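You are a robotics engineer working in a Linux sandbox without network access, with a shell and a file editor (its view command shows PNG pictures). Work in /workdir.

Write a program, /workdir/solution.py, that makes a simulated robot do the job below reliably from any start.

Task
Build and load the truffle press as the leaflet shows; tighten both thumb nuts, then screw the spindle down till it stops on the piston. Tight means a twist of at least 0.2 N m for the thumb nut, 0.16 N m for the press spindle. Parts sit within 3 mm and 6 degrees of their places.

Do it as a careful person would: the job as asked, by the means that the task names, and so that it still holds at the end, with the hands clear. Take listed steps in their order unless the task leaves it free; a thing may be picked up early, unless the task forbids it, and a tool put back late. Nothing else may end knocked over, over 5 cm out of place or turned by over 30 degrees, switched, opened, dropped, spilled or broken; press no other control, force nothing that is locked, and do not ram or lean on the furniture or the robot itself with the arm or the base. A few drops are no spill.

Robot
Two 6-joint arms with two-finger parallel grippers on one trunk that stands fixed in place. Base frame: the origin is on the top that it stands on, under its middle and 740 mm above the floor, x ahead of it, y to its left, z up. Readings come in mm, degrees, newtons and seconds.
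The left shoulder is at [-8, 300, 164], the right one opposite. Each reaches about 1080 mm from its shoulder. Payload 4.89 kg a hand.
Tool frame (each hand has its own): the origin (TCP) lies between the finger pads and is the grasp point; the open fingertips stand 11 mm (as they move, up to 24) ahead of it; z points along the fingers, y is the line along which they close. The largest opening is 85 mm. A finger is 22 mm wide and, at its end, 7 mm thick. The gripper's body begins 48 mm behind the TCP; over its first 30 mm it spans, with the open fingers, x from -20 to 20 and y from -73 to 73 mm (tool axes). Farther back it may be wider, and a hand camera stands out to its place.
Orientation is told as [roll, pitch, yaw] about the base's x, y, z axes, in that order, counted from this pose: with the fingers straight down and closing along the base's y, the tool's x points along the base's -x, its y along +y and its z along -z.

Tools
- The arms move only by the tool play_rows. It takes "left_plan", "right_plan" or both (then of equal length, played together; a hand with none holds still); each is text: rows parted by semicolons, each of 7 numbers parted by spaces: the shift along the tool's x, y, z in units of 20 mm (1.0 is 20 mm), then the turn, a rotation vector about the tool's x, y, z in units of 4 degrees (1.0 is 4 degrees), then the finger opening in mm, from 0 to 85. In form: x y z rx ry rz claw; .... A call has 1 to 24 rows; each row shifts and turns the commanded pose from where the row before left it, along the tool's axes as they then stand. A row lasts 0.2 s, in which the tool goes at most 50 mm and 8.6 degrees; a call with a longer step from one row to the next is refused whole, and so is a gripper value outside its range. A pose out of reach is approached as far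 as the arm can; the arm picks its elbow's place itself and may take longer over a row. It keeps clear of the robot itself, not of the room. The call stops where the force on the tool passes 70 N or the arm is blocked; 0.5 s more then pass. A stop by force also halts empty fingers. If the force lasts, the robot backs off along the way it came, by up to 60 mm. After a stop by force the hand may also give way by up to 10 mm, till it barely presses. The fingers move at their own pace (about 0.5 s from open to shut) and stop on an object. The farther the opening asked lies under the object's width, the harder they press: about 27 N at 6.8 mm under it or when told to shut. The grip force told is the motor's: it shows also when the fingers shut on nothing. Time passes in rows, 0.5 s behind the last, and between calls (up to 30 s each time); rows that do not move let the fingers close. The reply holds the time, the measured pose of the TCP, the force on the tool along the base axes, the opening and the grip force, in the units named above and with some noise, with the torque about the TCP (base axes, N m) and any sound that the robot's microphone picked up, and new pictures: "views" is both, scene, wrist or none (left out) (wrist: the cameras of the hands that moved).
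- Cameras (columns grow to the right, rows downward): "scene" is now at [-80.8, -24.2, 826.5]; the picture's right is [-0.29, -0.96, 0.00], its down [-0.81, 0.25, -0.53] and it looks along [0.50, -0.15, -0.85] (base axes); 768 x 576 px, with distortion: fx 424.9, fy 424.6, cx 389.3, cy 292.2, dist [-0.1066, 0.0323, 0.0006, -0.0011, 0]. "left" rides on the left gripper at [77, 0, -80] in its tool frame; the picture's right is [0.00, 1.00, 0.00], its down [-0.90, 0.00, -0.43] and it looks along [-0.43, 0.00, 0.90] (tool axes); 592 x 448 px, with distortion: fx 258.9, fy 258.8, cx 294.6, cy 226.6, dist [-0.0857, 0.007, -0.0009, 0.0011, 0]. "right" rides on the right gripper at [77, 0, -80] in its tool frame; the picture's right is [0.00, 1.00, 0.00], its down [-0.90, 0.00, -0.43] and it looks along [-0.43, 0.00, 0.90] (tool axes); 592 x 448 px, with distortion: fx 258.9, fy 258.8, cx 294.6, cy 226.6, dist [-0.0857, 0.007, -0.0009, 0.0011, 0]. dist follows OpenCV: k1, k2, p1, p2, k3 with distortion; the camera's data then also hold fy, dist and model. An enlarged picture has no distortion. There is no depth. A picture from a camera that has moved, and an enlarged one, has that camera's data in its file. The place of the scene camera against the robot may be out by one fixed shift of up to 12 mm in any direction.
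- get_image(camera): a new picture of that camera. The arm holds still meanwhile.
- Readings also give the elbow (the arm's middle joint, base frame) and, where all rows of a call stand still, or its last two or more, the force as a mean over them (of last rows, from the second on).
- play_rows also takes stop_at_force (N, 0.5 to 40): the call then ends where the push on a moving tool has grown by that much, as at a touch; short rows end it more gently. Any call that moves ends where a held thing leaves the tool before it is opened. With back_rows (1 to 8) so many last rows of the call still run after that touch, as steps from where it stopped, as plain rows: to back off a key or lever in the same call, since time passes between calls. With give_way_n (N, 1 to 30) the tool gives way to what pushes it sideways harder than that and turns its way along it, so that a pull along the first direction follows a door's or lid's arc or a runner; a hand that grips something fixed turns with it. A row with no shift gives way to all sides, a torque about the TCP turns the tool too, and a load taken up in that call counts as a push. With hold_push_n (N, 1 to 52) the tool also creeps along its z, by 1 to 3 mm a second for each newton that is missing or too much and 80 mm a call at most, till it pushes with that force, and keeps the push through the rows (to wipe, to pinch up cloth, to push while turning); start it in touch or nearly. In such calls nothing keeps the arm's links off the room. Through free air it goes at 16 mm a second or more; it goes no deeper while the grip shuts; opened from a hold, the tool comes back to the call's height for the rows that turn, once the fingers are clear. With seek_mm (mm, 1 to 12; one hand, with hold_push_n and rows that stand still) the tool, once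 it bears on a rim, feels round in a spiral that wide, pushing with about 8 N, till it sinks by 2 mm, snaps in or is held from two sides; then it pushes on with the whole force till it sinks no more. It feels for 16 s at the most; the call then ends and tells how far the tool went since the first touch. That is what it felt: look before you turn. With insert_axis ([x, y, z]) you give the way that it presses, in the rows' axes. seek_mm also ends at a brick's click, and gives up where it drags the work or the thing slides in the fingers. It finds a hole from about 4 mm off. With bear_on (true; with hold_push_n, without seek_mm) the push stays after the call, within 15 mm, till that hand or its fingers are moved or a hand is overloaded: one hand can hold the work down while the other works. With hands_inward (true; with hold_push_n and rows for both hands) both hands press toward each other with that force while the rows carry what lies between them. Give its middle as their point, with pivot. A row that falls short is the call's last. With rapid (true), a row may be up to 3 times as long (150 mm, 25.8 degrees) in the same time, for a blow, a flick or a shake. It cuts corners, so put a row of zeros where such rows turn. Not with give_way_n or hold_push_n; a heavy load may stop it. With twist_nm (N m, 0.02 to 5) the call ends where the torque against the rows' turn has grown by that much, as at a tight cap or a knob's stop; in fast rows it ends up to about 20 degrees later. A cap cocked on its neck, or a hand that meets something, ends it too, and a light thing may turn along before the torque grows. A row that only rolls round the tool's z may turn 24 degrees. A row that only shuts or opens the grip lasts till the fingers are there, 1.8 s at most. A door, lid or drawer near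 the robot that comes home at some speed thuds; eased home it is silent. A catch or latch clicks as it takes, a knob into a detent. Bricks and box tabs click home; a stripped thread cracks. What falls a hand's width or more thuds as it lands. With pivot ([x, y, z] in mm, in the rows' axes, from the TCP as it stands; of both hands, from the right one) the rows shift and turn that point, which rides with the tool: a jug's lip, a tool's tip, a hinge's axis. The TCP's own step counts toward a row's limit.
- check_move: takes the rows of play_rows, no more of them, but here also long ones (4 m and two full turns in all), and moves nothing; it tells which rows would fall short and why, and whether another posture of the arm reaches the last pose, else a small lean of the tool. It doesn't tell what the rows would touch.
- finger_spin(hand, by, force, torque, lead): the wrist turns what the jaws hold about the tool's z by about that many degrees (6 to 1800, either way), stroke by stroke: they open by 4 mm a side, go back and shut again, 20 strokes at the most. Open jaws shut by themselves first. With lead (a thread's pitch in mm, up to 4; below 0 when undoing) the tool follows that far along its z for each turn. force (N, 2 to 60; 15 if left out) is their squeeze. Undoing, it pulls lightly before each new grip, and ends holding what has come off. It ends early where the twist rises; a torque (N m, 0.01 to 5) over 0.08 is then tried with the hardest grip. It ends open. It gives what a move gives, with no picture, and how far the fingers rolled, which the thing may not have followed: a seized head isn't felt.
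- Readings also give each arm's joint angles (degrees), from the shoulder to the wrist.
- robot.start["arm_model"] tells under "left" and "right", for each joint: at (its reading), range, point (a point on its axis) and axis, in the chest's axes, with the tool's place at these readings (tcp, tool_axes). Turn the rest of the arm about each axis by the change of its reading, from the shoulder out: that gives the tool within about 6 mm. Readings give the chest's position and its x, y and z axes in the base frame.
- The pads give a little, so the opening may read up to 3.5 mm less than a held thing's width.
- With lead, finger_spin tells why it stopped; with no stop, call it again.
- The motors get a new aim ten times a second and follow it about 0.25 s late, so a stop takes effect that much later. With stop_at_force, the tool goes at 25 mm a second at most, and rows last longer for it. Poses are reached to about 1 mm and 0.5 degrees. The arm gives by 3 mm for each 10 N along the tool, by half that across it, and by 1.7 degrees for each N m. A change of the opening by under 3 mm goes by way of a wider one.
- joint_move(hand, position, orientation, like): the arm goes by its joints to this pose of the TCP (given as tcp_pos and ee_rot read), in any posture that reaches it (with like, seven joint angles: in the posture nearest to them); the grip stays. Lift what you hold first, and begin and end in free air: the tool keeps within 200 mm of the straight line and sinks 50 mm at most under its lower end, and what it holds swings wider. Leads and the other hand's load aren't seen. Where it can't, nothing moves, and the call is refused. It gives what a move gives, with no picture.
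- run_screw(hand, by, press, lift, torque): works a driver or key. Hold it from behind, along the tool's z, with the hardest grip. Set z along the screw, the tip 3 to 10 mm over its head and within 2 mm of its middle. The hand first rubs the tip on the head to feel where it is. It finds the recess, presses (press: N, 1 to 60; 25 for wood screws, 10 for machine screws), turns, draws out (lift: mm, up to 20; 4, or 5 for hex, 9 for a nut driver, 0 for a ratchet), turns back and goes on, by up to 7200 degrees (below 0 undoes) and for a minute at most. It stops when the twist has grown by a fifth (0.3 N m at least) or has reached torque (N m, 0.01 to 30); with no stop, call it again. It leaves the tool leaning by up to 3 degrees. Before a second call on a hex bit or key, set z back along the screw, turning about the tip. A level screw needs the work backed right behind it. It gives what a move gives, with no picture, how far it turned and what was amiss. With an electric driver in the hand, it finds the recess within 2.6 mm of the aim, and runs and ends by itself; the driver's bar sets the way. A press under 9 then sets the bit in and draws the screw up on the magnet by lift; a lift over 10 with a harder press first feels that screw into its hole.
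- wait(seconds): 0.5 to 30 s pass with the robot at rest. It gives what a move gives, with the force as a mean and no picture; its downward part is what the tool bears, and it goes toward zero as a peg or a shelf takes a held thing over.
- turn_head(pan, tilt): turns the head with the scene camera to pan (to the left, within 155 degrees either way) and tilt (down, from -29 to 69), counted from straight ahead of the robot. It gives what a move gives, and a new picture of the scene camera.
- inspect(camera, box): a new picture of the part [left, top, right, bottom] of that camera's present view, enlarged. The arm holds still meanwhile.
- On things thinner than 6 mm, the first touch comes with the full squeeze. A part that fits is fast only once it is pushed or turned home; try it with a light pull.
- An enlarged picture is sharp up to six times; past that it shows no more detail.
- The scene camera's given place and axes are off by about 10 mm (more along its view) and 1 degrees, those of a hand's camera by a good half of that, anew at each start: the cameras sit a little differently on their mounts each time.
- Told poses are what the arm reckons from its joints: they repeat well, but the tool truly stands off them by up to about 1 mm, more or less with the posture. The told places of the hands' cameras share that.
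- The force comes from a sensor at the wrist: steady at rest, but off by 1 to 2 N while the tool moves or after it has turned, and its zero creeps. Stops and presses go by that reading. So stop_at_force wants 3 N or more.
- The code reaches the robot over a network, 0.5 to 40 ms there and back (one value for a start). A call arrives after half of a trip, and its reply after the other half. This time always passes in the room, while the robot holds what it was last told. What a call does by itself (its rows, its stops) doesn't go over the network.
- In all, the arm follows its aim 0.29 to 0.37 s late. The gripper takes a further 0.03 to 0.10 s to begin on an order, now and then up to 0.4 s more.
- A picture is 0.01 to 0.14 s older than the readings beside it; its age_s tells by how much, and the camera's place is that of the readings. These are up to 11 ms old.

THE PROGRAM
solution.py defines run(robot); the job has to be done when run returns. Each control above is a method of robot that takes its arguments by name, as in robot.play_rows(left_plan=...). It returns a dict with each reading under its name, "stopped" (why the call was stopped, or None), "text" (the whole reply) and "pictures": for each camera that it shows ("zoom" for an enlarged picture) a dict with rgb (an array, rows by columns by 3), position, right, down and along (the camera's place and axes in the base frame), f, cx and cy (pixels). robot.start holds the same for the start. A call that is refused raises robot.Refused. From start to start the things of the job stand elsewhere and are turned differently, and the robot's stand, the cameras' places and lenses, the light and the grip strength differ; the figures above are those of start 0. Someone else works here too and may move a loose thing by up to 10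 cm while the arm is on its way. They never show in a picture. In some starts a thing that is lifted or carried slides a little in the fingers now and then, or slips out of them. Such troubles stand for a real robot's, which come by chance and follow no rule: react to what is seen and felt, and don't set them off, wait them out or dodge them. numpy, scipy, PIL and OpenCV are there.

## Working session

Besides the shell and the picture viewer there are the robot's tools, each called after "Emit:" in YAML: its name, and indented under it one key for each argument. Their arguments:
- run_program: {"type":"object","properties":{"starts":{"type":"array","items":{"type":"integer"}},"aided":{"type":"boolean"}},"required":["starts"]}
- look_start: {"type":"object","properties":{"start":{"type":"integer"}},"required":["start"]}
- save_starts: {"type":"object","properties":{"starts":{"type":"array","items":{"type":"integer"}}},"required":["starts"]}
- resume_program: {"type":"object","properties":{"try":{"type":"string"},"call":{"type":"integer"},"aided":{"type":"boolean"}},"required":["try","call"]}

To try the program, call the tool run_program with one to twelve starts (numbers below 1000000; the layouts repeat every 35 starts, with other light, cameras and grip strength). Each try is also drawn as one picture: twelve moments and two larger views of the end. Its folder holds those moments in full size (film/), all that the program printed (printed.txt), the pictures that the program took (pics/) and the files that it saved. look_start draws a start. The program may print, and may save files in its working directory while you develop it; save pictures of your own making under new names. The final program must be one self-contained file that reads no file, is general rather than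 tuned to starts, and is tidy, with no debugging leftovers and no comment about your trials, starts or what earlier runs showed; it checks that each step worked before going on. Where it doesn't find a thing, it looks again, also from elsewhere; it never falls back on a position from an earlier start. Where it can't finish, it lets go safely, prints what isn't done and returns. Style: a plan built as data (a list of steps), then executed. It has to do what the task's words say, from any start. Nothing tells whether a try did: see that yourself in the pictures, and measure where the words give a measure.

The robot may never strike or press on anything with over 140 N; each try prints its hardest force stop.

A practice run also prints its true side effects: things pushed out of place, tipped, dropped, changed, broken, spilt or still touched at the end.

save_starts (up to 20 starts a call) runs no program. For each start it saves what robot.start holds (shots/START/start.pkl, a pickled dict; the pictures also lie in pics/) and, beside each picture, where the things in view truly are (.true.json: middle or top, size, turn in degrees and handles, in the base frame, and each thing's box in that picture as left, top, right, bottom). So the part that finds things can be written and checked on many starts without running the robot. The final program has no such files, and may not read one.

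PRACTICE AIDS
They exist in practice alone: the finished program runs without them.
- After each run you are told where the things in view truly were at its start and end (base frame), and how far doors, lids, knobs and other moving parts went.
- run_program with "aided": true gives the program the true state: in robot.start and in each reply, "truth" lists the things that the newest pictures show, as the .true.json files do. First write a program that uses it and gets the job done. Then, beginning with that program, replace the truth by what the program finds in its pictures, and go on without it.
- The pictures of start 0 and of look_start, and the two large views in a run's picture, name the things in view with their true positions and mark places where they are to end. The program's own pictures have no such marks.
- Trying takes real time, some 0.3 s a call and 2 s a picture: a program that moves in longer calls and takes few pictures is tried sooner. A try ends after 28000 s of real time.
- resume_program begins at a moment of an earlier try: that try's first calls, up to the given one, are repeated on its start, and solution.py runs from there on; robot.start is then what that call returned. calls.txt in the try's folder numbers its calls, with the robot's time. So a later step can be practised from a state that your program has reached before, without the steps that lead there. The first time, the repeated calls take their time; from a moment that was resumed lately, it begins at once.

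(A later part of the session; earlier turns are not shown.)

```bash
cd /workdir; cat dev/00_head.py dev/10_shapes.py
```

```text
"""Build and load the truffle press.

The right hand does the work.  Its camera finds the parts by fitting their edges, every
part is measured again in the fingers, and every fit is felt with the wrist's force sensor.
Lengths are in mm, angles in degrees, forces in N.  A pose is a 4 x 4 matrix.
"""
import itertools
from collections import namedtuple
from functools import lru_cache

import cv2
import numpy as np
from scipy import ndimage
from scipy.spatial.transform import Rotation


class Trouble(Exception):
    """A step did not work as it should."""


# ---------------------------------------------------------------- poses

UP = np.array([0.0, 0.0, 1.0])
FINGERS_DOWN = np.diag([-1.0, 1.0, -1.0, 1.0])


def shift(x=0.0, y=0.0, z=0.0):
    pose = np.eye(4)
    pose[:3, 3] = x, y, z
    return pose


def turn(x=0.0, y=0.0, z=0.0):
    """The turn by this rotation vector."""
    pose = np.eye(4)
    pose[:3, :3] = cv2.Rodrigues(np.radians([x, y, z]))[0]
    return pose


def step(six):
    """A shift and then a turn, given as six numbers."""
    pose = turn(*six[3:])
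    pose[:3, 3] = six[:3]
    return pose


def inverse(pose):
    back = np.eye(4)
    back[:3, :3] = pose[:3, :3].T
    back[:3, 3] = -pose[:3, 3] @ pose[:3, :3]
    return back


def difference(a, b):
    """The six numbers of the step from pose a to pose b, in a's axes."""
    change = inverse(a) @ b
    return np.r_[change[:3, 3], Rotation.from_matrix(change[:3, :3]).as_rotvec(degrees=True)]


def apply(pose, points):
    return np.asarray(points, float) @ pose[:3, :3].T + pose[:3, 3]


def origin(pose):
    return pose[:3, 3].copy()


def heading(pose):
    return np.degrees(np.arctan2(pose[1, 0], pose[0, 0]))


def lean(pose):
    """How far the pose's z axis is off the upright."""
    return np.degrees(np.arccos(np.clip(pose[2, 2], -1, 1)))


def wrap(angle):
    return (angle + 180) % 360 - 180


def length(vectors):
    return np.linalg.norm(vectors, axis=-1)


def unit(vectors):
    return vectors / np.maximum(length(vectors), 1e-9)[..., None]


def around(count):
    """Evenly spread level unit vectors."""
    angle = np.arange(count) * 2 * np.pi / count
    return np.c_[np.cos(angle), np.sin(angle), np.zeros(count)]


def between(a, b, most=45.0, most_turn=8.0):
    """Poses on the straight way from a to b, in steps no longer than given."""
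    change = difference(a, b)
    count = int(np.ceil(max(length(change[:3]) / most, length(change[3:]) / most_turn, 1e-6)))
    return [a @ step(change * (i + 1) / count) for i in range(count)]


# ---------------------------------------------------------------- shapes

def tube(z0, z1, outer, inner=0.0, x=0.0):
    return [x, 0.0, 0.0, 0.0, outer, inner if inner else -1e3, z0, z1]


def block(z0, z1, half_x, half_y, x=0.0, y=0.0):
    return [x, y, half_x, half_y, 0.0, -1e3, z0, z1]


def ring(z, radius, x=0.0, fillet=0.0):
    """Edge elements (point, tangent, fillet radius) along a level circle."""
    out = around(max(16, int(radius * 3)))
    return rounded(radius * out + [x, 0, z], np.cross(UP, out), fillet)


def line(a, b, fillet=0.0):
    """Edge elements along a line; with a fillet, the outline of a rod round that line."""
    a, b = np.array(a, float), np.array(b, float)
    points = np.linspace(a, b, max(3, int(length(b - a) / 2.5)))
    return rounded(points, np.tile(unit(b - a), (len(points), 1)), fillet)


def rounded(points, tangents, fillet):
    sides = (fillet, -fillet) if fillet else (0.0,)
    return np.vstack([np.c_[points, tangents, np.full(len(points), side)] for side in sides])


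def rectangle(z, half_x, half_y, fillet=0.0):
    return np.vstack([line((-half_x + 3, s * half_y, z), (half_x - 3, s * half_y, z), fillet) for s in (-1, 1)]
                     + [line((s * half_x, -half_y + 3, z), (s * half_x, half_y - 3, z), fillet) for s in (-1, 1)])


def contours(x, y, half_x, half_y, outer, inner, z0, z1):
    """All edges of one solid."""
    if not outer:
        return np.vstack([rectangle(z, half_x, half_y) for z in (z0, z1)]) + [x, y, 0, 0, 0, 0, 0]
    rims = [ring(z, radius, x) for z in (z0, z1) for radius in (outer, inner) if radius > 0]
    return np.vstack(rims + [line((x, y, z0), (x, y, z1), outer)] * int(z1 - z0 > 8))


class Shape:
    """Upright solids for collisions and hiding, and the edges that show best while the thing stands."""

    def __init__(self, solids, edges=(), colour=None):
        self.solids, self.colour = np.array(solids, float), colour
        self.contours = np.vstack([contours(*solid) for solid in self.solids])
        self.edges = np.vstack(edges) if len(edges) else self.contours
        self.height = self.solids[:, 7].max()
        self.pieces = [self.surface(*solid) for solid in self.solids]
        self.skin = np.vstack(self.pieces)
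        self.middle = (self.skin.min(0) + self.skin.max(0)) / 2
        self.radius = length(self.skin - self.middle).max()

    @staticmethod
    def surface(x, y, half_x, half_y, outer, inner, z0, z1, spacing=7.0):
        def spread(a, b):
            return np.linspace(a, b, int(np.ceil((b - a) / spacing)) + 1)
        if outer:
            rim = outer * around(max(8, int(6.3 * outer / spacing)))[:, :2]
            lid = np.vstack([r * around(8)[:, :2] for r in spread(max(inner, 0), outer)[:-1]])
        else:
            lid = np.array(list(itertools.product(spread(-half_x, half_x), spread(-half_y, half_y))))
            rim = lid[(np.abs(lid) > np.array([half_x, half_y]) - 1e-6).any(1)]
        layers = [(rim, z) for z in spread(z0, z1)] + [(lid, z0), (lid, z1)]
        return np.vstack([np.c_[flat + [x, y], np.full(len(flat), z)] for flat, z in layers])

    def distance(self, points):
        """Signed distance of points, given in the shape's own frame."""
        x, y, half_x, half_y, outer, inner, z0, z1 = self.solids.T
        dx, dy = np.abs(points[..., :1] - x) - half_x, np.abs(points[..., 1:2] - y) - half_y
        out = np.hypot(np.maximum(dx, 0), np.maximum(dy, 0))
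        side = np.maximum(out + np.minimum(np.maximum(dx, dy), 0) - outer, inner - out)
        end = np.maximum(z0 - points[..., 2:], points[..., 2:] - z1)
        return (np.hypot(np.maximum(side, 0), np.maximum(end, 0)) + np.minimum(np.maximum(side, end), 0)).min(-1)


class Thing:
    """A shape at a pose.  It is `seated` once it is part of the press."""

    def __init__(self, shape, pose, kind=None):
        self.shape, self.pose, self.kind, self.seated = shape, pose, kind, False

    @property
    def middle(self):
        return apply(self.pose, self.shape.middle)

    @property
    def skin(self):
        return apply(self.pose, self.shape.skin)

    def at(self, pose):
        return Thing(self.shape, pose, self.kind)

    def distance(self, points):
        return self.shape.distance(apply(inverse(self.pose), points))


POSTS = (-52.0, 52.0)

# Colours as log(red / green), log(blue / green) and log(green), each less that of the table's wood.
COLOURS = {"wood": (0, 0, 0), "green": (-0.55, 0.16, 0), "steel": (-0.21, 0.28, 0.4), "white": (-0.21, 0.26, 0.7),
           "brass": (-0.04, -0.26, 0), "brown": (0.02, 0.19, -0.55), "black": (-0.2, 0.25, -0.9),
           "beech": (0.01, -0.07, 0.1)}

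SHAPES = {
    "frame": Shape(
        [block(0, 16, 80, 50), tube(16, 20, 35, 29.5)]
        + [tube(z0, z1, r, x=x) for x in POSTS for z0, z1, r in ((16, 56, 9), (56, 166, 6), (166, 190, 3))],
        [ring(20, 35), ring(20, 31), ring(16.4, 29), rectangle(13.5, 77.5, 47.5, 2.5)]
        + [ring(z, r, x) for x in POSTS for z, r in ((55.5, 8.7), (165.2, 5.8), (190, 2.2))], "green"),
    "cup": Shape([tube(0, 26, 28, 25), tube(0, 4, 28)], [ring(26, 28), ring(26, 24.9), ring(4, 24.9)], "steel"),
    "holder": Shape(
        [tube(0, 18, 31, 26), tube(0, 4, 31, 19)] + [tube(0, 14, 12, 6.5, x) for x in POSTS]
        + [block(0, 14, 7, 6, x) for x in (-36, 36)],
        [ring(18, 31), ring(18, 27.3), ring(4, 18.9)] + [ring(14, r, x) for x in POSTS for r in (12, 6.5)], "steel"),
    "die": Shape([tube(0, 4, 25, 11), tube(0, 16, 16.5, 13.4)], [ring(16, 13.4), ring(16, 16.5), ring(4, 25)], "brass"),
    "barrel": Shape([tube(0, 80, 25, 21)], [ring(80, 25), ring(80, 22.4), ring(78.5, 21)], "steel"),
    "roll": Shape([tube(0, 58, 19)], [ring(58, 17.7), ring(1.3, 19), line((0, 0, 4), (0, 0, 55), 18.9)], "brown"),
    "piston": Shape([tube(0, 12, 20.4), tube(0, 24, 11)], [ring(24, 11), ring(12, 20.4), ring(2.8, 20.4)], "white"),
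    "crossbar": Shape(
        [tube(0, 14, 15, 6.5)] + [tube(0, 14, 12, 3.4, x) for x in POSTS] + [block(0, 14, 16, 8, x) for x in (-28, 28)],
        [ring(14, 15), ring(14, 7.9), ring(12.5, 6.5)] + [ring(14, r, x) for x in POSTS for r in (12, 3.4)]
        + [line((s * 16, y, 13.5), (s * 40, y, 13.5)) for s in (-1, 1) for y in (-7.8, 7.8)], "green"),
    "nut": Shape([tube(5, 16, 13.8, 3.2), tube(0, 5, 9, 3.2)], [ring(16, 3.2), ring(16, 11.7), ring(13.7, 13.6)], "brass"),
    "spindle": Shape(
        [tube(0, 70, 6), tube(70, 76, 9.6), tube(76, 94, 23.7)],
        [ring(94, 21.6), ring(92, 23.5), ring(78, 23.5), ring(76, 21.6), ring(70, 9.6),
         line((0, 0, 78), (0, 0, 92), 23.6), line((0, 0, 70), (0, 0, 76), 9.6), line((0, 0, 3), (0, 0, 68), 5.4)], "black"),
    "stand": Shape([block(0, 4, 26, 26), tube(0, 40, 16, 6.5)], [ring(40, 16), ring(40, 6.5)], "beech"),
}
SHAPES["spindle"].contours = SHAPES["spindle"].edges
LONG = ("frame", "holder", "crossbar")

FOOT = np.array([60.0, -420.0, 0.0])
ROBOT_FEET = [Thing(Shape([tube(-20, 160, radius)]), shift(*place)) for place, radius in ((FOOT, 75), ((0, 0, 0), 50))]


def tip_ahead(opening):
    """How far the fingertips stand ahead of the TCP."""
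    return np.interp(opening, (0, 20, 40, 60, 72, 85), (23.7, 23.6, 22.0, 18.7, 15.6, 11.0))


def hand(tool, opening):
    return Thing(gripper(round(opening)), tool)


@lru_cache(maxsize=None)
def gripper(opening):
    """The hand with its camera, in the tool frame, for an opening in whole mm."""
    tip, half = tip_ahead(opening), opening / 2
    knuckle = np.interp(opening, (0, 40, 85), (59, 65, 73))
    solids = [block(-98, -47, 20, 42), tube(-200, -98, 38), block(-120, -78, 12, 14, x=-41),
              block(-115, -79, 17, 14, x=80), block(-122, -97, 16, 8, x=52)]
    for side in (-1, 1):
        for z0, z1, half_x, y0, y1 in ((tip - 37, tip, 11, half, half + 7),
                                       (tip - 40, tip - 6, 11, half, half + 14),
                                       (tip - 62, tip - 39, 19, max(half - 10, 0), min(half + 36, knuckle)),
                                       (-100, tip - 60, 19, 20, knuckle)):
            solids.append(block(z0, z1, half_x, (y1 - y0) / 2, y=side * (y0 + y1) / 2))
    return Shape(solids)
```

```bash
cd /workdir; cat dev/40_job.py
```

```text
# ---------------------------------------------------------------- the work

# Places for looking over the table, as swing of the arm, reach of the wrist and roll of the hand.
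LOOKOUTS = ((-88, 205, -70), (-50, 400, -80), (-38, 390, -170), (-30, 190, -120), (-7, 375, -170),
            (2, 230, 0), (20, 280, 110), (34, 520, 170), (31, 475, 60), (50, 355, 40))
LOOKOUT_HEIGHT = 330.0
OVER_PRESS = 207.0


def say(*words):
    print(*words)


class Worker:
    """The right arm, what it knows of the table, and what it holds."""

    def __init__(self, robot):
        self.robot, self.arm, self.bench = robot, Arm(robot, "right"), Bench()
        self.load = self.hold = None

    # -------- getting about

    def carried(self):
        """The load where the hand has it now."""
        return self.load.at(self.arm.pose @ self.hold.held)

    def way_to(self, goal):
        """A clear way to that tool pose, as rows, or None."""
        points = gripper(round(max(self.arm.claw, self.arm.opening))).skin
        if self.load:
            points = np.vstack([points, apply(self.hold.held, self.load.shape.skin)])
        for top, across in itertools.islice(ways(self.bench, self.arm.aim, goal, points, self.bench.but(self.load)), 6):
            rows = between(self.arm.aim, top, 35) + [top] + across + across[-1:] + between(across[-1], goal, 35)
            if self.arm.reaches(rows):
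                return rows
        return None

    def go(self, goal):
        rows = self.way_to(goal)
        if not rows:
            raise Trouble("there is no clear way")
        self.arm.follow(rows)

    def withdraw(self, by):
        self.arm.move(shift(z=by) @ self.arm.aim, 12)

    # -------- looking

    def get_ready(self):
        """Takes the left arm out of the way, and sees roughly where the frame is before the right one swings."""
        left = Arm(self.robot, "left")
        left.move(raised(left.aim, 340), rest=1)
        left.move(shift(380, 400, 340) @ FINGERS_DOWN, rest=0)
        picture = self.robot.get_image(camera="scene")["pictures"]["scene"]
        survey = Survey([View(picture, Camera(picture, np.eye(4)), np.eye(4))])
        self.bench.set_frame(survey.likely("frame", 0, 1)[0][1].pose)

    def survey(self):
        """Looks over the whole table."""
        lookouts = [tool_pose([swing, reach, LOOKOUT_HEIGHT, 0, 90, roll]) for swing, reach, roll in LOOKOUTS]
        self.arm.claw, views = 85.0, []
        for lookout in lookouts[::1 if posture(self.arm.aim)[0] < 0 else -1]:
            rows = self.way_to(lookout)
            if rows:
                self.arm.follow(rows)
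                views.append(self.arm.look())
        if not views:
            raise Trouble("the table can't be seen")
        self.bench.take_in(views)

    def measure(self, thing, spans, spread, least, others, about=None):
        """The thing's pose from a close look."""
        found = locate(self.arm.zoom(thing.skin, max(spans[:3]) + 4), thing, spans, spread, others, about)
        if found.support < least:
            raise Trouble(f"the {thing.kind} is not where it should be")
        return found.pose

    def measure_load(self):
        """Sees how the load truly sits between the pads."""
        yaw = 5 * (self.load.kind in LONG)
        pose = self.measure(self.carried(), (6, 0, 8, 0, 12, yaw), (5, 2, 5, 2, 8, yaw), 0.25, [], self.arm.pose)
        self.hold = self.hold._replace(held=inverse(self.arm.pose) @ pose)

    def measure_seat(self, kind):
        """Sees where that part of the press truly is."""
        thing, yaw = self.bench.find(kind, True)[0], 3 * (kind in LONG)
        others = [other for other in self.bench.press if other is not thing] + ([self.carried()] if self.load else [])
        pose = self.measure(thing, (8, 8, 0, 0, 0, yaw), (8, 8, 0, 0, 0, yaw), 0.3, others)
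        self.bench.set_frame(pose @ inverse(thing.pose) @ self.bench.frame.pose)

    # -------- taking and putting down

    def take(self, thing, options):
        """Picks the thing up by the first of these grasps that the arm can get to; tells if there was one."""
        for grasp in options[:8]:
            self.arm.claw = grasp.opening
            rows = self.way_to(shift(z=75) @ grasp.tool)
            if rows and self.arm.reaches(rows + [shift(z=-4) @ grasp.tool]):
                break
        else:
            return False
        self.arm.follow(rows)
        spans = (8, 8, 0, 0, 0, 4 * (thing.kind in LONG)) if lean(thing.pose) % 180 < 20 else (6, 2, 10, 12, 5, 0)
        pose = self.measure(thing, spans, freedom(thing), 0.25, self.bench.but(thing))
        tool, thing.pose = pose @ inverse(thing.pose) @ grasp.tool, pose
        self.arm.move(shift(z=32) @ tool, 22, rest=0)
        self.arm.feel(tool, 4, 6)
        if self.arm.pose[2, 3] - tool[2, 3] > 3:
            raise Trouble(f"something is in the way of the fingers at the {thing.kind}")
        self.arm.grip(0)
        if abs(self.arm.opening - grasp.hold.width) > 4:
            raise Trouble(f"the fingers missed the {thing.kind}")
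        self.load, self.hold = thing, grasp.hold
        return True

    def bring(self, goals, height):
        """Takes the load to that height over the best of the goals (cost, pose); tells which it was."""
        for _, goal in ranked_goals(self.bench, self.load, self.hold, goals)[:8]:
            tool = goal @ inverse(self.hold.held)
            rows = self.way_to(shift(z=height) @ tool)
            if rows and self.arm.reaches(rows + [tool]):
                self.arm.follow(rows)
                return goal
        raise Trouble(f"there is no way to bring the {self.load.kind} there")

    def let_go(self):
        thing, pose = self.load, self.carried().pose
        self.load = None
        self.arm.grip(release_opening(self.hold))
        self.withdraw(45)
        return thing, pose

    def set_down(self):
        """Stands the load on a free spot of the table."""
        goal = self.bring(table_goals(self.load, self.hold, free_spot(self.bench, self.load)), 25)
        self.arm.feel(shift(z=-8) @ goal @ inverse(self.hold.held), 2.5, 4)
        thing, _ = self.let_go()
        thing.pose = goal
        if lean(goal) > 3:
            self.survey()

    def shift_aside(self, thing):
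        """Moves a thing to where it can be gripped from above, and stands it up if it lies."""
        spot, tilts = free_spot(self.bench, thing), KINDS[thing.kind][2] if thing.kind in KINDS else (0,)
        holds = leaning_holds(thing.kind, min(tilts, key=lambda tilt: abs(tilt - lean(thing.pose))))
        if not self.take(thing, carries(self.bench, thing, holds, lambda hold: table_goals(thing, hold, spot))):
            raise Trouble(f"the {thing.kind} can't be gripped where it is")
        self.set_down()

    def fetch(self, kind, goals):
        """Picks up such a part so that it can go to one of the goals."""
        for patience in (12, 40, np.inf, np.inf):
            loose = self.bench.find(kind, False)
            if not loose:
                raise Trouble(f"the {kind} is not to be seen")
            for thing in loose:
                holds = leaning_holds(kind, 77) if kind == "spindle" and lean(thing.pose) < 130 else []
                holds = upright_holds(kind) if standing(thing) else holds
                options = carries(self.bench, thing, holds, lambda hold: goals)
                if self.take(thing, [grasp for grasp in options if grasp.cost < patience or kind == "spindle"]):
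                    return
            self.shift_aside(loose[0])
        raise Trouble(f"the {kind} can't be gripped as it must be")

    # -------- building

    def seat_pose(self, seat, height):
        return self.bench.frame.pose @ shift(seat.x, 0, height)

    def insert(self, kind, seat):
        """Fetches a part, lines it up over its seat and lowers it in."""
        spins = range(0, 360, 180 if kind in LONG else 10)
        goals = [(0, self.seat_pose(seat, seat.release) @ turn(z=spin)) for spin in spins]
        self.fetch(kind, goals)
        goal = inverse(self.bench.frame.pose) @ self.bring(goals, OVER_PRESS - seat.release)
        for attempt in range(3):
            self.measure_load()
            self.measure_seat(seat.guide)
            part = self.bench.frame.pose @ goal
            if kind not in LONG:
                part = part @ turn(z=heading(inverse(part) @ self.carried().pose))
            tool = part @ inverse(self.hold.held)
            if self.feed(tool, seat):
                return
            self.arm.move(shift(z=OVER_PRESS - seat.release) @ tool, 12)
        raise Trouble(f"the {kind} does not go in")

    def feed(self, tool, seat):
        """Lowers the load to that tool pose, feeling round where it catches; tells whether it got there."""
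        entry = shift(z=seat.entry - seat.release + 4) @ tool
        self.arm.move(shift(z=6) @ entry, 25, rest=0)
        self.arm.move(entry, 3, rest=1)
        self.arm.settle(entry)
        beyond = 0 if seat.release > seat.z + 1 and self.load.kind in ("die", "roll") else 4
        for _ in range(3):
            self.arm.feel(shift(z=tool[2, 3] - beyond - self.arm.aim[2, 3]) @ self.arm.aim, 1.8, 8)
            if self.arm.pose[2, 3] - tool[2, 3] < 2:
                return True
            self.arm.play([self.arm.aim] * 2, hold_push_n=10, seek_mm=2.5, insert_axis=(-self.arm.aim[2, :3]).tolist())
        return False

    def confirm(self, thing, seat, height):
        """Checks that the part sits at that height of its seat, and counts it as part of the press."""
        goal = thing.at(self.seat_pose(seat, height))
        pose = self.measure(goal, (2, 2, 6, 0, 0, 0), (2, 2, 3, 2, 2, 2), 0.3, [other for other in self.bench.press if other is not thing])
        off = difference(goal.pose, pose)
        if length(off[:3]) > 2.6 or length(off[3:]) > 4:
            thing.pose = pose
            raise Trouble(f"the {thing.kind} does not sit right")
        thing.pose, thing.seated = goal.pose, True

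    def put_in(self, kind, seat):
        self.insert(kind, seat)
        thing, _ = self.let_go()
        self.confirm(thing, seat, seat.z)

    def screw_in(self, kind, seat, thread):
        self.insert(kind, seat)
        thing = self.load
        self.load = None
        self.tighten(thread)
        self.withdraw(45)
        self.confirm(thing, seat, seat.z)

    def tighten(self, thread):
        for _ in range(4):
            reply = self.arm.read(self.robot.finger_spin(hand="right", by=1500, force=15, torque=thread.torque, lead=thread.pitch))
            self.arm.aim, self.arm.claw = self.arm.pose, self.arm.opening
            if reply["stopped"]:
                break

    def place_frame(self):
        if length(self.bench.frame.middle[:2] - FOOT[:2]) < 285:
            self.shift_aside(self.bench.frame)
            self.survey()
        swing, reach, *_ = posture(shift(z=225) @ self.bench.frame.pose @ FINGERS_DOWN)
        views = []
        for roll in np.linspace(-150, 150, 6)[::1 if posture(self.arm.aim)[5] < 0 else -1]:
            self.go(tool_pose([swing, reach, 225, 0, 90, roll]))
            views.append(self.arm.zoom(self.bench.frame.skin, 4))
        self.close_views(views)

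    def close_views(self, views):
        pass

    # -------- getting out of trouble

    def recover(self):
        """Frees the hand, backs away and looks over the table again."""
        if self.load and abs(self.arm.opening - self.hold.width) > 4:
            self.load = None
        if self.load:
            self.set_down()
        else:
            self.withdraw(45)
        self.survey()

    def attempt(self, action, details):
        for attempts_left in range(5, -1, -1):
            try:
                return action(self, *details)
            except Trouble as trouble:
                say("trouble:", trouble)
                if not attempts_left:
                    raise
                self.recover()
```

```bash
cd /workdir; cat dev/20_vision.py dev/22_survey.py
```

```text
# ---------------------------------------------------------------- seeing

class Camera:
    """A camera: its told place on what carries it, and the step from there to its true one."""

    def __init__(self, picture, carrier):
        self.mount = inverse(carrier) @ told_pose(picture)
        self.error, self.calibrated = np.zeros(6), False


def told_pose(picture):
    left, _, right = np.linalg.svd(np.array([picture["right"], picture["down"], picture["along"]]).T)
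    pose = shift(*picture["position"])
    pose[:3, :3] = left @ right
    return pose


class View:
    """One picture, with the pose of what carried the camera and the robot's parts that are in the way."""

    def __init__(self, picture, camera, carrier, in_the_way=()):
        self.camera, self.told, self.in_the_way = camera, carrier @ camera.mount, list(in_the_way)
        self.focal = np.array([picture["f"], picture.get("fy", picture["f"])])
        self.centre = np.array([picture["cx"], picture["cy"]])
        self.distortion = picture.get("dist")
        self.rgb = picture["rgb"]
        self.size = np.array(self.rgb.shape[1::-1])
        gain = np.float32(110.0 / max(np.median(self.rgb.mean(2)), 50.0))
        self.image = cv2.GaussianBlur(self.rgb * gain, (0, 0), 0.7)
        self.fields = {}

    @property
    def pose(self):
        return self.told @ step(self.camera.error)

    def project(self, points, pose=None):
        local = apply(inverse(self.pose if pose is None else pose), points)
        depth = np.maximum(local[..., 2], 1.0)
        x, y = local[..., 0] / depth, local[..., 1] / depth
        if self.distortion is not None:
            k1, k2, p1, p2 = self.distortion[:4]
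            r2 = np.minimum(x * x + y * y, 3.5)
            radial = 1 + r2 * (k1 + r2 * k2)
            x, y = (x * radial + 2 * p1 * x * y + p2 * (r2 + 2 * x * x),
                    y * radial + 2 * p2 * x * y + p1 * (r2 + 2 * y * y))
        return np.stack([x, y], -1) * self.focal + self.centre

    def inside(self, pixels, margin=3.0):
        return ((pixels > margin) & (pixels < self.size - 1 - margin)).all(-1)

    def scale(self, point):
        """Millimetres per pixel at that point."""
        return max(apply(inverse(self.pose), point)[2], 1.0) / self.focal[0]

    def field(self, blur):
        """Edge direction at each pixel as a doubled angle, of length near 1 on a clear edge."""
        blur = max(0.7, 2 ** (round(2 * np.log2(blur)) / 2))
        if blur not in self.fields:
            self.fields[blur] = edge_field(self.image, blur)
        return self.fields[blur]


def sample(image, pixels, method=cv2.INTER_LINEAR):
    """Values of the image at an array (rows, columns, 2) of places."""
    return cv2.remap(image, pixels.astype(np.float32), None, method, borderMode=cv2.BORDER_REPLICATE)


def edge_field(image, blur):
    fine = max(0.5, blur / 2)
    smooth = cv2.GaussianBlur(image, (0, 0), fine)
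    gx, gy = (cv2.Sobel(smooth, cv2.CV_32F, *order, scale=np.hypot(fine, 0.9) / 8) for order in ((1, 0), (0, 1)))
    xx, xy, yy = ((a * b).sum(2) for a, b in ((gx, gx), (gx, gy), (gy, gy)))
    tensor = cv2.GaussianBlur(np.dstack([xx - yy, 2 * xy, xx + yy]), (0, 0), blur * 0.7)
    return tensor[..., :2] / (tensor[..., 2:] + 60.0)


def hidden(points, eye, things):
    """Which points are hidden from the eye by any of the things."""
    rays = eye - points
    far = length(rays)
    rays = rays / far[:, None]
    blocked = np.zeros(len(points), bool)
    for thing in things:
        towards = thing.middle - points
        along = (towards * rays).sum(1)
        half = np.sqrt(np.maximum(thing.shape.radius ** 2 - (towards ** 2).sum(1) + along ** 2, 0))
        first, last = np.maximum(along - half, 0.5), np.minimum(along + half, far - 25)
        test = np.flatnonzero((last > first) & ~blocked)
        depths = first[test, None] + (last - first)[test, None] * np.linspace(0, 1, 36) ** 1.4
        blocked[test] = (thing.distance(points[test, None] + depths[..., None] * rays[test, None]) < -0.8).any(1)
    return blocked


def facing_edges(thing, eye):
    """Points and tangents, in the thing's own frame, of its edges and outlines as seen from the eye."""
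    shape, eye = thing.shape, apply(inverse(thing.pose), eye)
    edges = shape.edges if lean(thing.pose) < 20 else shape.contours
    points, tangents, fillets = edges[:, :3], edges[:, 3:6], edges[:, 6]
    points = points + fillets[:, None] * unit(np.cross(tangents, eye - points))
    rays = unit(eye - points)
    keep = (shape.distance(points) > -0.9) & (length(np.cross(tangents, rays)) > 0.25)
    keep &= (fillets == 0) | (shape.distance(points - 6 * rays) > -0.8)
    return points[keep], tangents[keep]


def outline(view, thing, others=()):
    """Those of the thing's edges that lie in the picture and are hidden by nothing."""
    points, tangents = facing_edges(thing, origin(view.pose))
    placed = apply(thing.pose, points)
    keep = view.inside(view.project(placed))
    keep[keep] = ~hidden(placed[keep], origin(view.pose), [thing, *view.in_the_way, *others])
    return points[keep], tangents[keep]


def image_normals(view, points, tangents):
    pixels = view.project(points)
    along = unit(view.project(points + 0.2 * tangents) - pixels)
    return pixels, np.stack([-along[..., 1], along[..., 0]], -1)


def thinned(rows, most):
    return rows[np.linspace(0, len(rows) - 1, min(most, len(rows))).astype(int)]


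def search(view, thing, spans, spacing, others=(), about=None):
    """The thing at that pose, on a grid round its present one, at which the view shows its edges best.

    The spans are the grid's six half-widths in the axes of `about` (by default its own, at its middle).
    """
    about = thing.pose @ shift(*thing.shape.middle) if about is None else about
    points, tangents = (thinned(rows, 120) for rows in outline(view, thing, others))
    if len(points) < 12:
        return thing
    turn_spacing = np.degrees(spacing / length(apply(thing.pose, points) - origin(about)).max())
    grid = np.array(list(itertools.product(*(np.arange(-int(span / gap), int(span / gap) + 1) * gap
                                             for span, gap in zip(spans, [spacing] * 3 + [turn_spacing] * 3)))))
    steps = np.tile(np.eye(4), (len(grid), 1, 1))
    steps[:, :3, :3], steps[:, :3, 3] = Rotation.from_rotvec(grid[:, 3:], degrees=True).as_matrix(), grid[:, :3]
    poses = about @ steps @ inverse(about) @ thing.pose
    turned = poses[:, :3, :3].transpose(0, 2, 1)
    pixels, normals = image_normals(view, points @ turned + poses[:, None, :3, 3], tangents @ turned)
    field = sample(view.field(0.6 * spacing / view.scale(thing.middle)), pixels)
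    x, y = normals[..., 0], normals[..., 1]
    match = (field[..., 0] * (x * x - y * y) + field[..., 1] * 2 * x * y) * view.inside(pixels)
    return thing.at(poses[match.mean(1).argmax()])


Marks = namedtuple("Marks", "view points normals pixels scale weights")


def trace(view, points, tangents, pose, reach):
    """Finds the picture's edge near each expected one, within `reach` mm."""
    scale = view.scale(apply(pose, points.mean(0)))
    pixels, normals = image_normals(view, apply(pose, points), tangents @ pose[:3, :3].T)
    width = max(reach / scale, 1.6)
    gap = max(0.5, width / 16)
    offsets = np.arange(-np.ceil(width / gap) - 2, np.ceil(width / gap) + 3) * gap
    along = np.stack([normals[:, 1], -normals[:, 0]], -1)
    profile = np.mean([sample(view.image, (pixels + side * along)[:, None] + offsets[:, None] * normals[:, None],
                              cv2.INTER_CUBIC) for side in (-1.0, 0.0, 1.0)], 0)
    slope = length(profile[:, 2:] - profile[:, :-2]) / (2 * gap)
    before, here, after = slope[:, :-2], slope[:, 1:-1], slope[:, 2:]
    offsets = offsets[2:-2]
    merit = np.sqrt(here) * (here >= before) * (here >= after) * np.exp(-0.7 * (offsets / width) ** 2)
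    best = np.arange(len(points)), merit.argmax(1)
    bend = np.minimum(before[best] - 2 * here[best] + after[best], -1e-6)
    found = offsets[best[1]] + gap * np.clip(0.5 * (before[best] - after[best]) / bend, -0.5, 0.5)
    weights = (merit[best] > 0) * here[best] ** 2 / (here[best] ** 2 + 30.0)
    return Marks(view, points, normals, pixels + found[:, None] * normals, scale, weights)


def misses(marks, pose, camera_pose=None):
    """How far, in mm, the shape's edges at this pose lie from the traced ones."""
    return ((marks.view.project(apply(pose, marks.points), camera_pose) - marks.pixels) * marks.normals).sum(1) * marks.scale


def solve(residuals, start, spread, weights, noise, rounds=4):
    """Robust least squares; `spread` tells how far each unknown may be from zero (0: fixed)."""
    values, free = np.array(start, float), np.flatnonzero(spread)
    prior = np.diag(1 / np.asarray(spread, float)[free] ** 2)
    base = residuals(values)
    slopes = np.array([(residuals(values + 1e-3 * np.eye(len(values))[i]) - base) / 1e-3 for i in free]).T
    for _ in range(rounds):
        now = residuals(values)
        weighted = slopes.T * (weights / (noise ** 2 + now ** 2))
        values[free] -= np.linalg.solve(weighted @ slopes + prior, weighted @ now + prior @ values[free])
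    return values


Fit = namedtuple("Fit", "pose support marks")


def fit(views, thing, spread, others=(), about=None, start=None, reaches=(1.4, 0.8, 0.5)):
    """Draws the thing on to the edges in the views, beginning at the pose `start`.

    `spread` is how far it may be from its present pose, as six numbers in the axes of `about`.
    The support is the share of its visible edges that the views show where they should be.
    """
    about = thing.pose @ shift(*thing.shape.middle) if about is None else about
    start, own = thing.pose if start is None else start, inverse(about) @ thing.pose
    values = difference(about, start @ inverse(own)) * (np.asarray(spread) > 0)
    outlines = [(view, *outline(view, thing.at(start), others)) for view in views]
    outlines = [entry for entry in outlines if len(entry[1]) >= 12]
    if not outlines:
        return Fit(start, 0.0, [])
    for reach in reaches:
        marks = [trace(*entry, about @ step(values) @ own, reach) for entry in outlines]
        noise = np.concatenate([np.full(len(m.points), np.hypot(reach / 4, m.scale / 4)) for m in marks])
        weights = np.concatenate([m.weights for m in marks])
        values = solve(lambda v: np.concatenate([misses(m, about @ step(v) @ own) for m in marks]),
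                       values, spread, weights / 4, noise)
    pose = about @ step(values) @ own
    close = np.concatenate([np.abs(misses(m, pose)) < 0.35 + 0.4 * m.scale for m in marks])
    return Fit(pose, float((weights * close).mean()), marks)


def locate(view, thing, spans, spread, others=(), about=None):
    """The better of two fits: from near the thing's pose, and from the best pose within the spans."""
    starts = (search(view, near, np.minimum(spans, (1.7, 1.7, 1.7, 3, 3, 2)), 0.8, others, about)
              for near in (thing, search(view, thing, spans, 1.6, others, about)))
    return max((fit([view], thing, spread, others, about, start.pose) for start in starts), key=lambda found: found.support)


def calibrate(camera, sightings):
    """Finds the camera's error from (pose, marks) of upright things, each seen from several sides."""
    def placed(values, i):
        x, y, angle = values[6 + 3 * i:9 + 3 * i]
        return sightings[i][0] @ step([x, y, 0, 0, 0, angle])

    def residuals(values):
        error = step(values[:6])
        return np.concatenate([misses(m, placed(values, i), m.view.told @ error)
                               for i, (_, marks) in enumerate(sightings) for m in marks])
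    every = [m for _, marks in sightings for m in marks]
    noise = np.concatenate([np.full(len(m.points), np.hypot(0.25, m.scale / 4)) for m in every])
    values = np.r_[camera.error, np.zeros(3 * len(sightings))]
    for looseness in (12, 4, 1):
        values = solve(residuals, values, [5, 5, 5, 0.6, 0.6, 0.6] + [20, 20, 10] * len(sightings),
                       np.concatenate([m.weights for m in every]) / 8, noise * looseness)
    camera.error, camera.calibrated = values[:6], True
    return [placed(values, i) for i in range(len(sightings))]


# ---------------------------------------------------------------- finding things on the table

CORNER, CELL, CELLS = np.array([-100.0, -840.0]), 2.0, (440, 560)
WINDOW = 560.0
TALLEST = 280.0


def silhouette(view, things, margin):
    """1 where the picture shows one of these things, with a margin in pixels; else 0."""
    mask = np.zeros(view.size[::-1], np.float32)
    for thing in things:
        for piece in thing.shape.pieces:
            points = apply(thing.pose, piece)
            rays = points - origin(view.pose)
            points = points[rays @ view.pose[:3, 2] > np.maximum(0.3 * length(rays), 25)]
            if len(points):
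                cv2.fillConvexPoly(mask, cv2.convexHull(np.round(view.project(points)).astype(np.int32)), 1.0)
    return cv2.dilate(mask, np.ones((2 * margin + 1,) * 2))


def tints(image):
    """Colours in the form of COLOURS, with the wood's not yet taken off."""
    red, green, blue = np.moveaxis(np.log(image + 3), -1, 0)
    return np.stack([red - green, blue - green, green], -1)


def wood_tint(views):
    """The colour of the table: the middle one of all that the views show in front of the arm."""
    points = np.mgrid[150:580:8, -500:0:8, 0:1].reshape(3, -1).T
    colours = []
    for view in views:
        pixels = view.project(points)
        colours.append(sample(view.image, pixels[None])[0][view.inside(pixels)])
    return np.median(tints(np.vstack(colours)), 0)


def likeness(tint, colour):
    """From 0 to 1, how much each of these tints is like the colour."""
    spread = (0.09, 0.11, 0.8 if colour == "wood" else 0.55)
    return np.exp(-0.5 * (((tint - np.float32(COLOURS[colour])) / np.float32(spread)) ** 2).sum(-1))


@lru_cache(maxsize=None)
def top_faces(shape, tilt):
    """Points well inside the faces that show from above when the shape lies tipped by that much."""
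    pose = resting(shape, tilt, 0)
    line, back = np.arange(-shape.radius, shape.radius, 1.5), inverse(pose)
    points = np.stack(np.broadcast_arrays(line[:, None], line, 2 * shape.radius), -1)
    for _ in range(30):
        gap = shape.distance(apply(back, points))
        points[..., 2] -= np.clip(gap, 0, 30)
    height = np.where(gap < 0.3, points[..., 2], -99)
    even = ndimage.maximum_filter(height, 3) - ndimage.minimum_filter(height, 3) < 4
    return apply(back, thinned(points[even & (height > 0)], 37))


def resting(shape, tilt, yaw):
    """The pose of a shape that is tipped over by `tilt` and rests with its middle above the origin."""
    pose = turn(z=yaw) @ turn(x=tilt) @ shift(*-shape.middle)
    return shift(z=-apply(pose, shape.skin)[:, 2].min()) @ pose


class Overhead:
    """A view redrawn as if from straight above: a level at any height is a scaled copy of it."""

    def __init__(self, view, wood):
        self.view, self.eye = view, origin(view.pose)
        line = np.arange(-WINDOW, WINDOW, CELL)
        points = np.stack(np.broadcast_arrays(line[:, None] + self.eye[0], line + self.eye[1], 0.0), -1)
        self.pixels, rays = view.project(points), unit(points - self.eye)
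        seen = 1 - sample(silhouette(view, view.in_the_way, 7), self.pixels)
        seen *= view.inside(self.pixels, 7) & (rays @ view.pose[:3, 2] > 0.5) & (rays[..., 2] < -0.56)
        picture = sample(view.image, self.pixels)
        self.tint = tints(picture) - wood
        self.layers = {"seen": seen, "edges": edge_field(picture, 0.8) * seen[..., None]}

    def mark_open(self, things):
        """Adds the layer of those rays that meet nothing but the table or these things."""
        known = sample(silhouette(self.view, things, 3), self.pixels) > 0.5
        self.layers["open"] = ((likeness(self.tint, "wood") > 0.4) | known) * self.layers["seen"]

    def level(self, layer, height):
        """A layer (what is seen, its edges, or its likeness to a colour) as it would lie at that height."""
        if layer not in self.layers:
            self.layers[layer] = likeness(self.tint, layer) * self.layers["seen"]
        scale = self.eye[2] / (self.eye[2] - height)
        x, y = ((CORNER - self.eye[:2]) * scale + WINDOW) / CELL
        return cv2.warpAffine(self.layers[layer], np.array([[scale, 0, y], [0, scale, x]]), CELLS[::-1],
                              flags=cv2.INTER_LINEAR | cv2.WARP_INVERSE_MAP)


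class Survey:
    """Several views of the table, joined level by level."""

    def __init__(self, views):
        wood = wood_tint(views)
        self.overheads = [Overhead(view, wood) for view in views]
        self.totals, self.shares = {}, {}

    def total(self, layer, height):
        if (layer, height) not in self.totals:
            self.totals[layer, height] = sum(view.level(layer, height) for view in self.overheads)
        return self.totals[layer, height]

    def share(self, layer, height):
        """What the views agree on at this height, as a list of channels."""
        height = 2 * round(height / 2)
        if (layer, height) not in self.shares:
            self.shares[layer, height] = [channel / (self.total("seen", height) + 1)
                                          for channel in cv2.split(self.total(layer, height))]
        return self.shares[layer, height]

    def gathered(self, layer, points, weights):
        """For each cell, the weighted mean of a layer at these points round it."""
        cells = np.round(points[:, :2] / CELL).astype(int)
        rim = np.abs(cells).max()
        rows, columns = np.subtract(CELLS, 2 * rim)
        total = np.zeros((rows, columns), np.float32)
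        for (i, j), height, factors in zip(cells + rim, points[:, 2], weights / len(points)):
            for channel, factor in zip(self.share(layer, height), factors):
                cv2.scaleAdd(channel[i:i + rows, j:j + columns], factor, total, total)
        return np.pad(total, rim)

    def likely(self, kind, tilt, count):
        """The few best poses for such a thing at this tilt, by its edges and its colour: (score, thing)."""
        shape, eye = SHAPES[kind], 600 * UP
        thing = Thing(shape, resting(shape, tilt, 0), kind)
        points, tangents = facing_edges(thing, eye)
        level = np.abs(tangents @ thing.pose[2, :3]) < 0.7
        edges = thinned(np.c_[points, tangents][level & ~hidden(apply(thing.pose, points), eye, [thing])], 71)
        yaws = range(0, 360, 6) if tilt % 180 else range(0, 180, 5) if kind in LONG else [0]
        faces = top_faces(shape, tilt)
        best, best_yaw = np.zeros(CELLS, np.float32), np.zeros(CELLS)
        for yaw in yaws:
            pose = resting(shape, tilt, yaw)
            x, y = unit(edges[:, 3:] @ pose[:2, :3].T).T
            lines = self.gathered("edges", apply(pose, edges[:, :3]), np.c_[x * x - y * y, -2 * x * y])
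            colour = self.gathered(shape.colour, apply(pose, faces), np.ones((len(faces), 1)))
            score = np.sqrt(np.maximum(lines, 0) * colour)
            best_yaw[score > best] = yaw
            best = np.maximum(best, score)
        found = []
        for _ in range(count):
            _, score, _, (j, i) = cv2.minMaxLoc(best)
            found.append((score, thing.at(shift(*CORNER + CELL * np.array([i, j])) @ resting(shape, tilt, best_yaw[i, j]))))
            cv2.circle(best, (j, i), 10, 0.0, -1)
        return found

    def skyline(self, things):
        """How high things other than these may stand in each cell."""
        for overhead in self.overheads:
            overhead.mark_open(things)
        heights = np.full(CELLS, TALLEST, np.float32)
        for height in np.arange(TALLEST - 10, -1, -10):
            rays = sum(view.level("open", height) for view in self.overheads)
            heights[rays > np.maximum(0.45 * self.total("seen", height), 0.9)] = height
        return cv2.dilate(cv2.medianBlur(heights, 3), np.ones((5, 5)))
```

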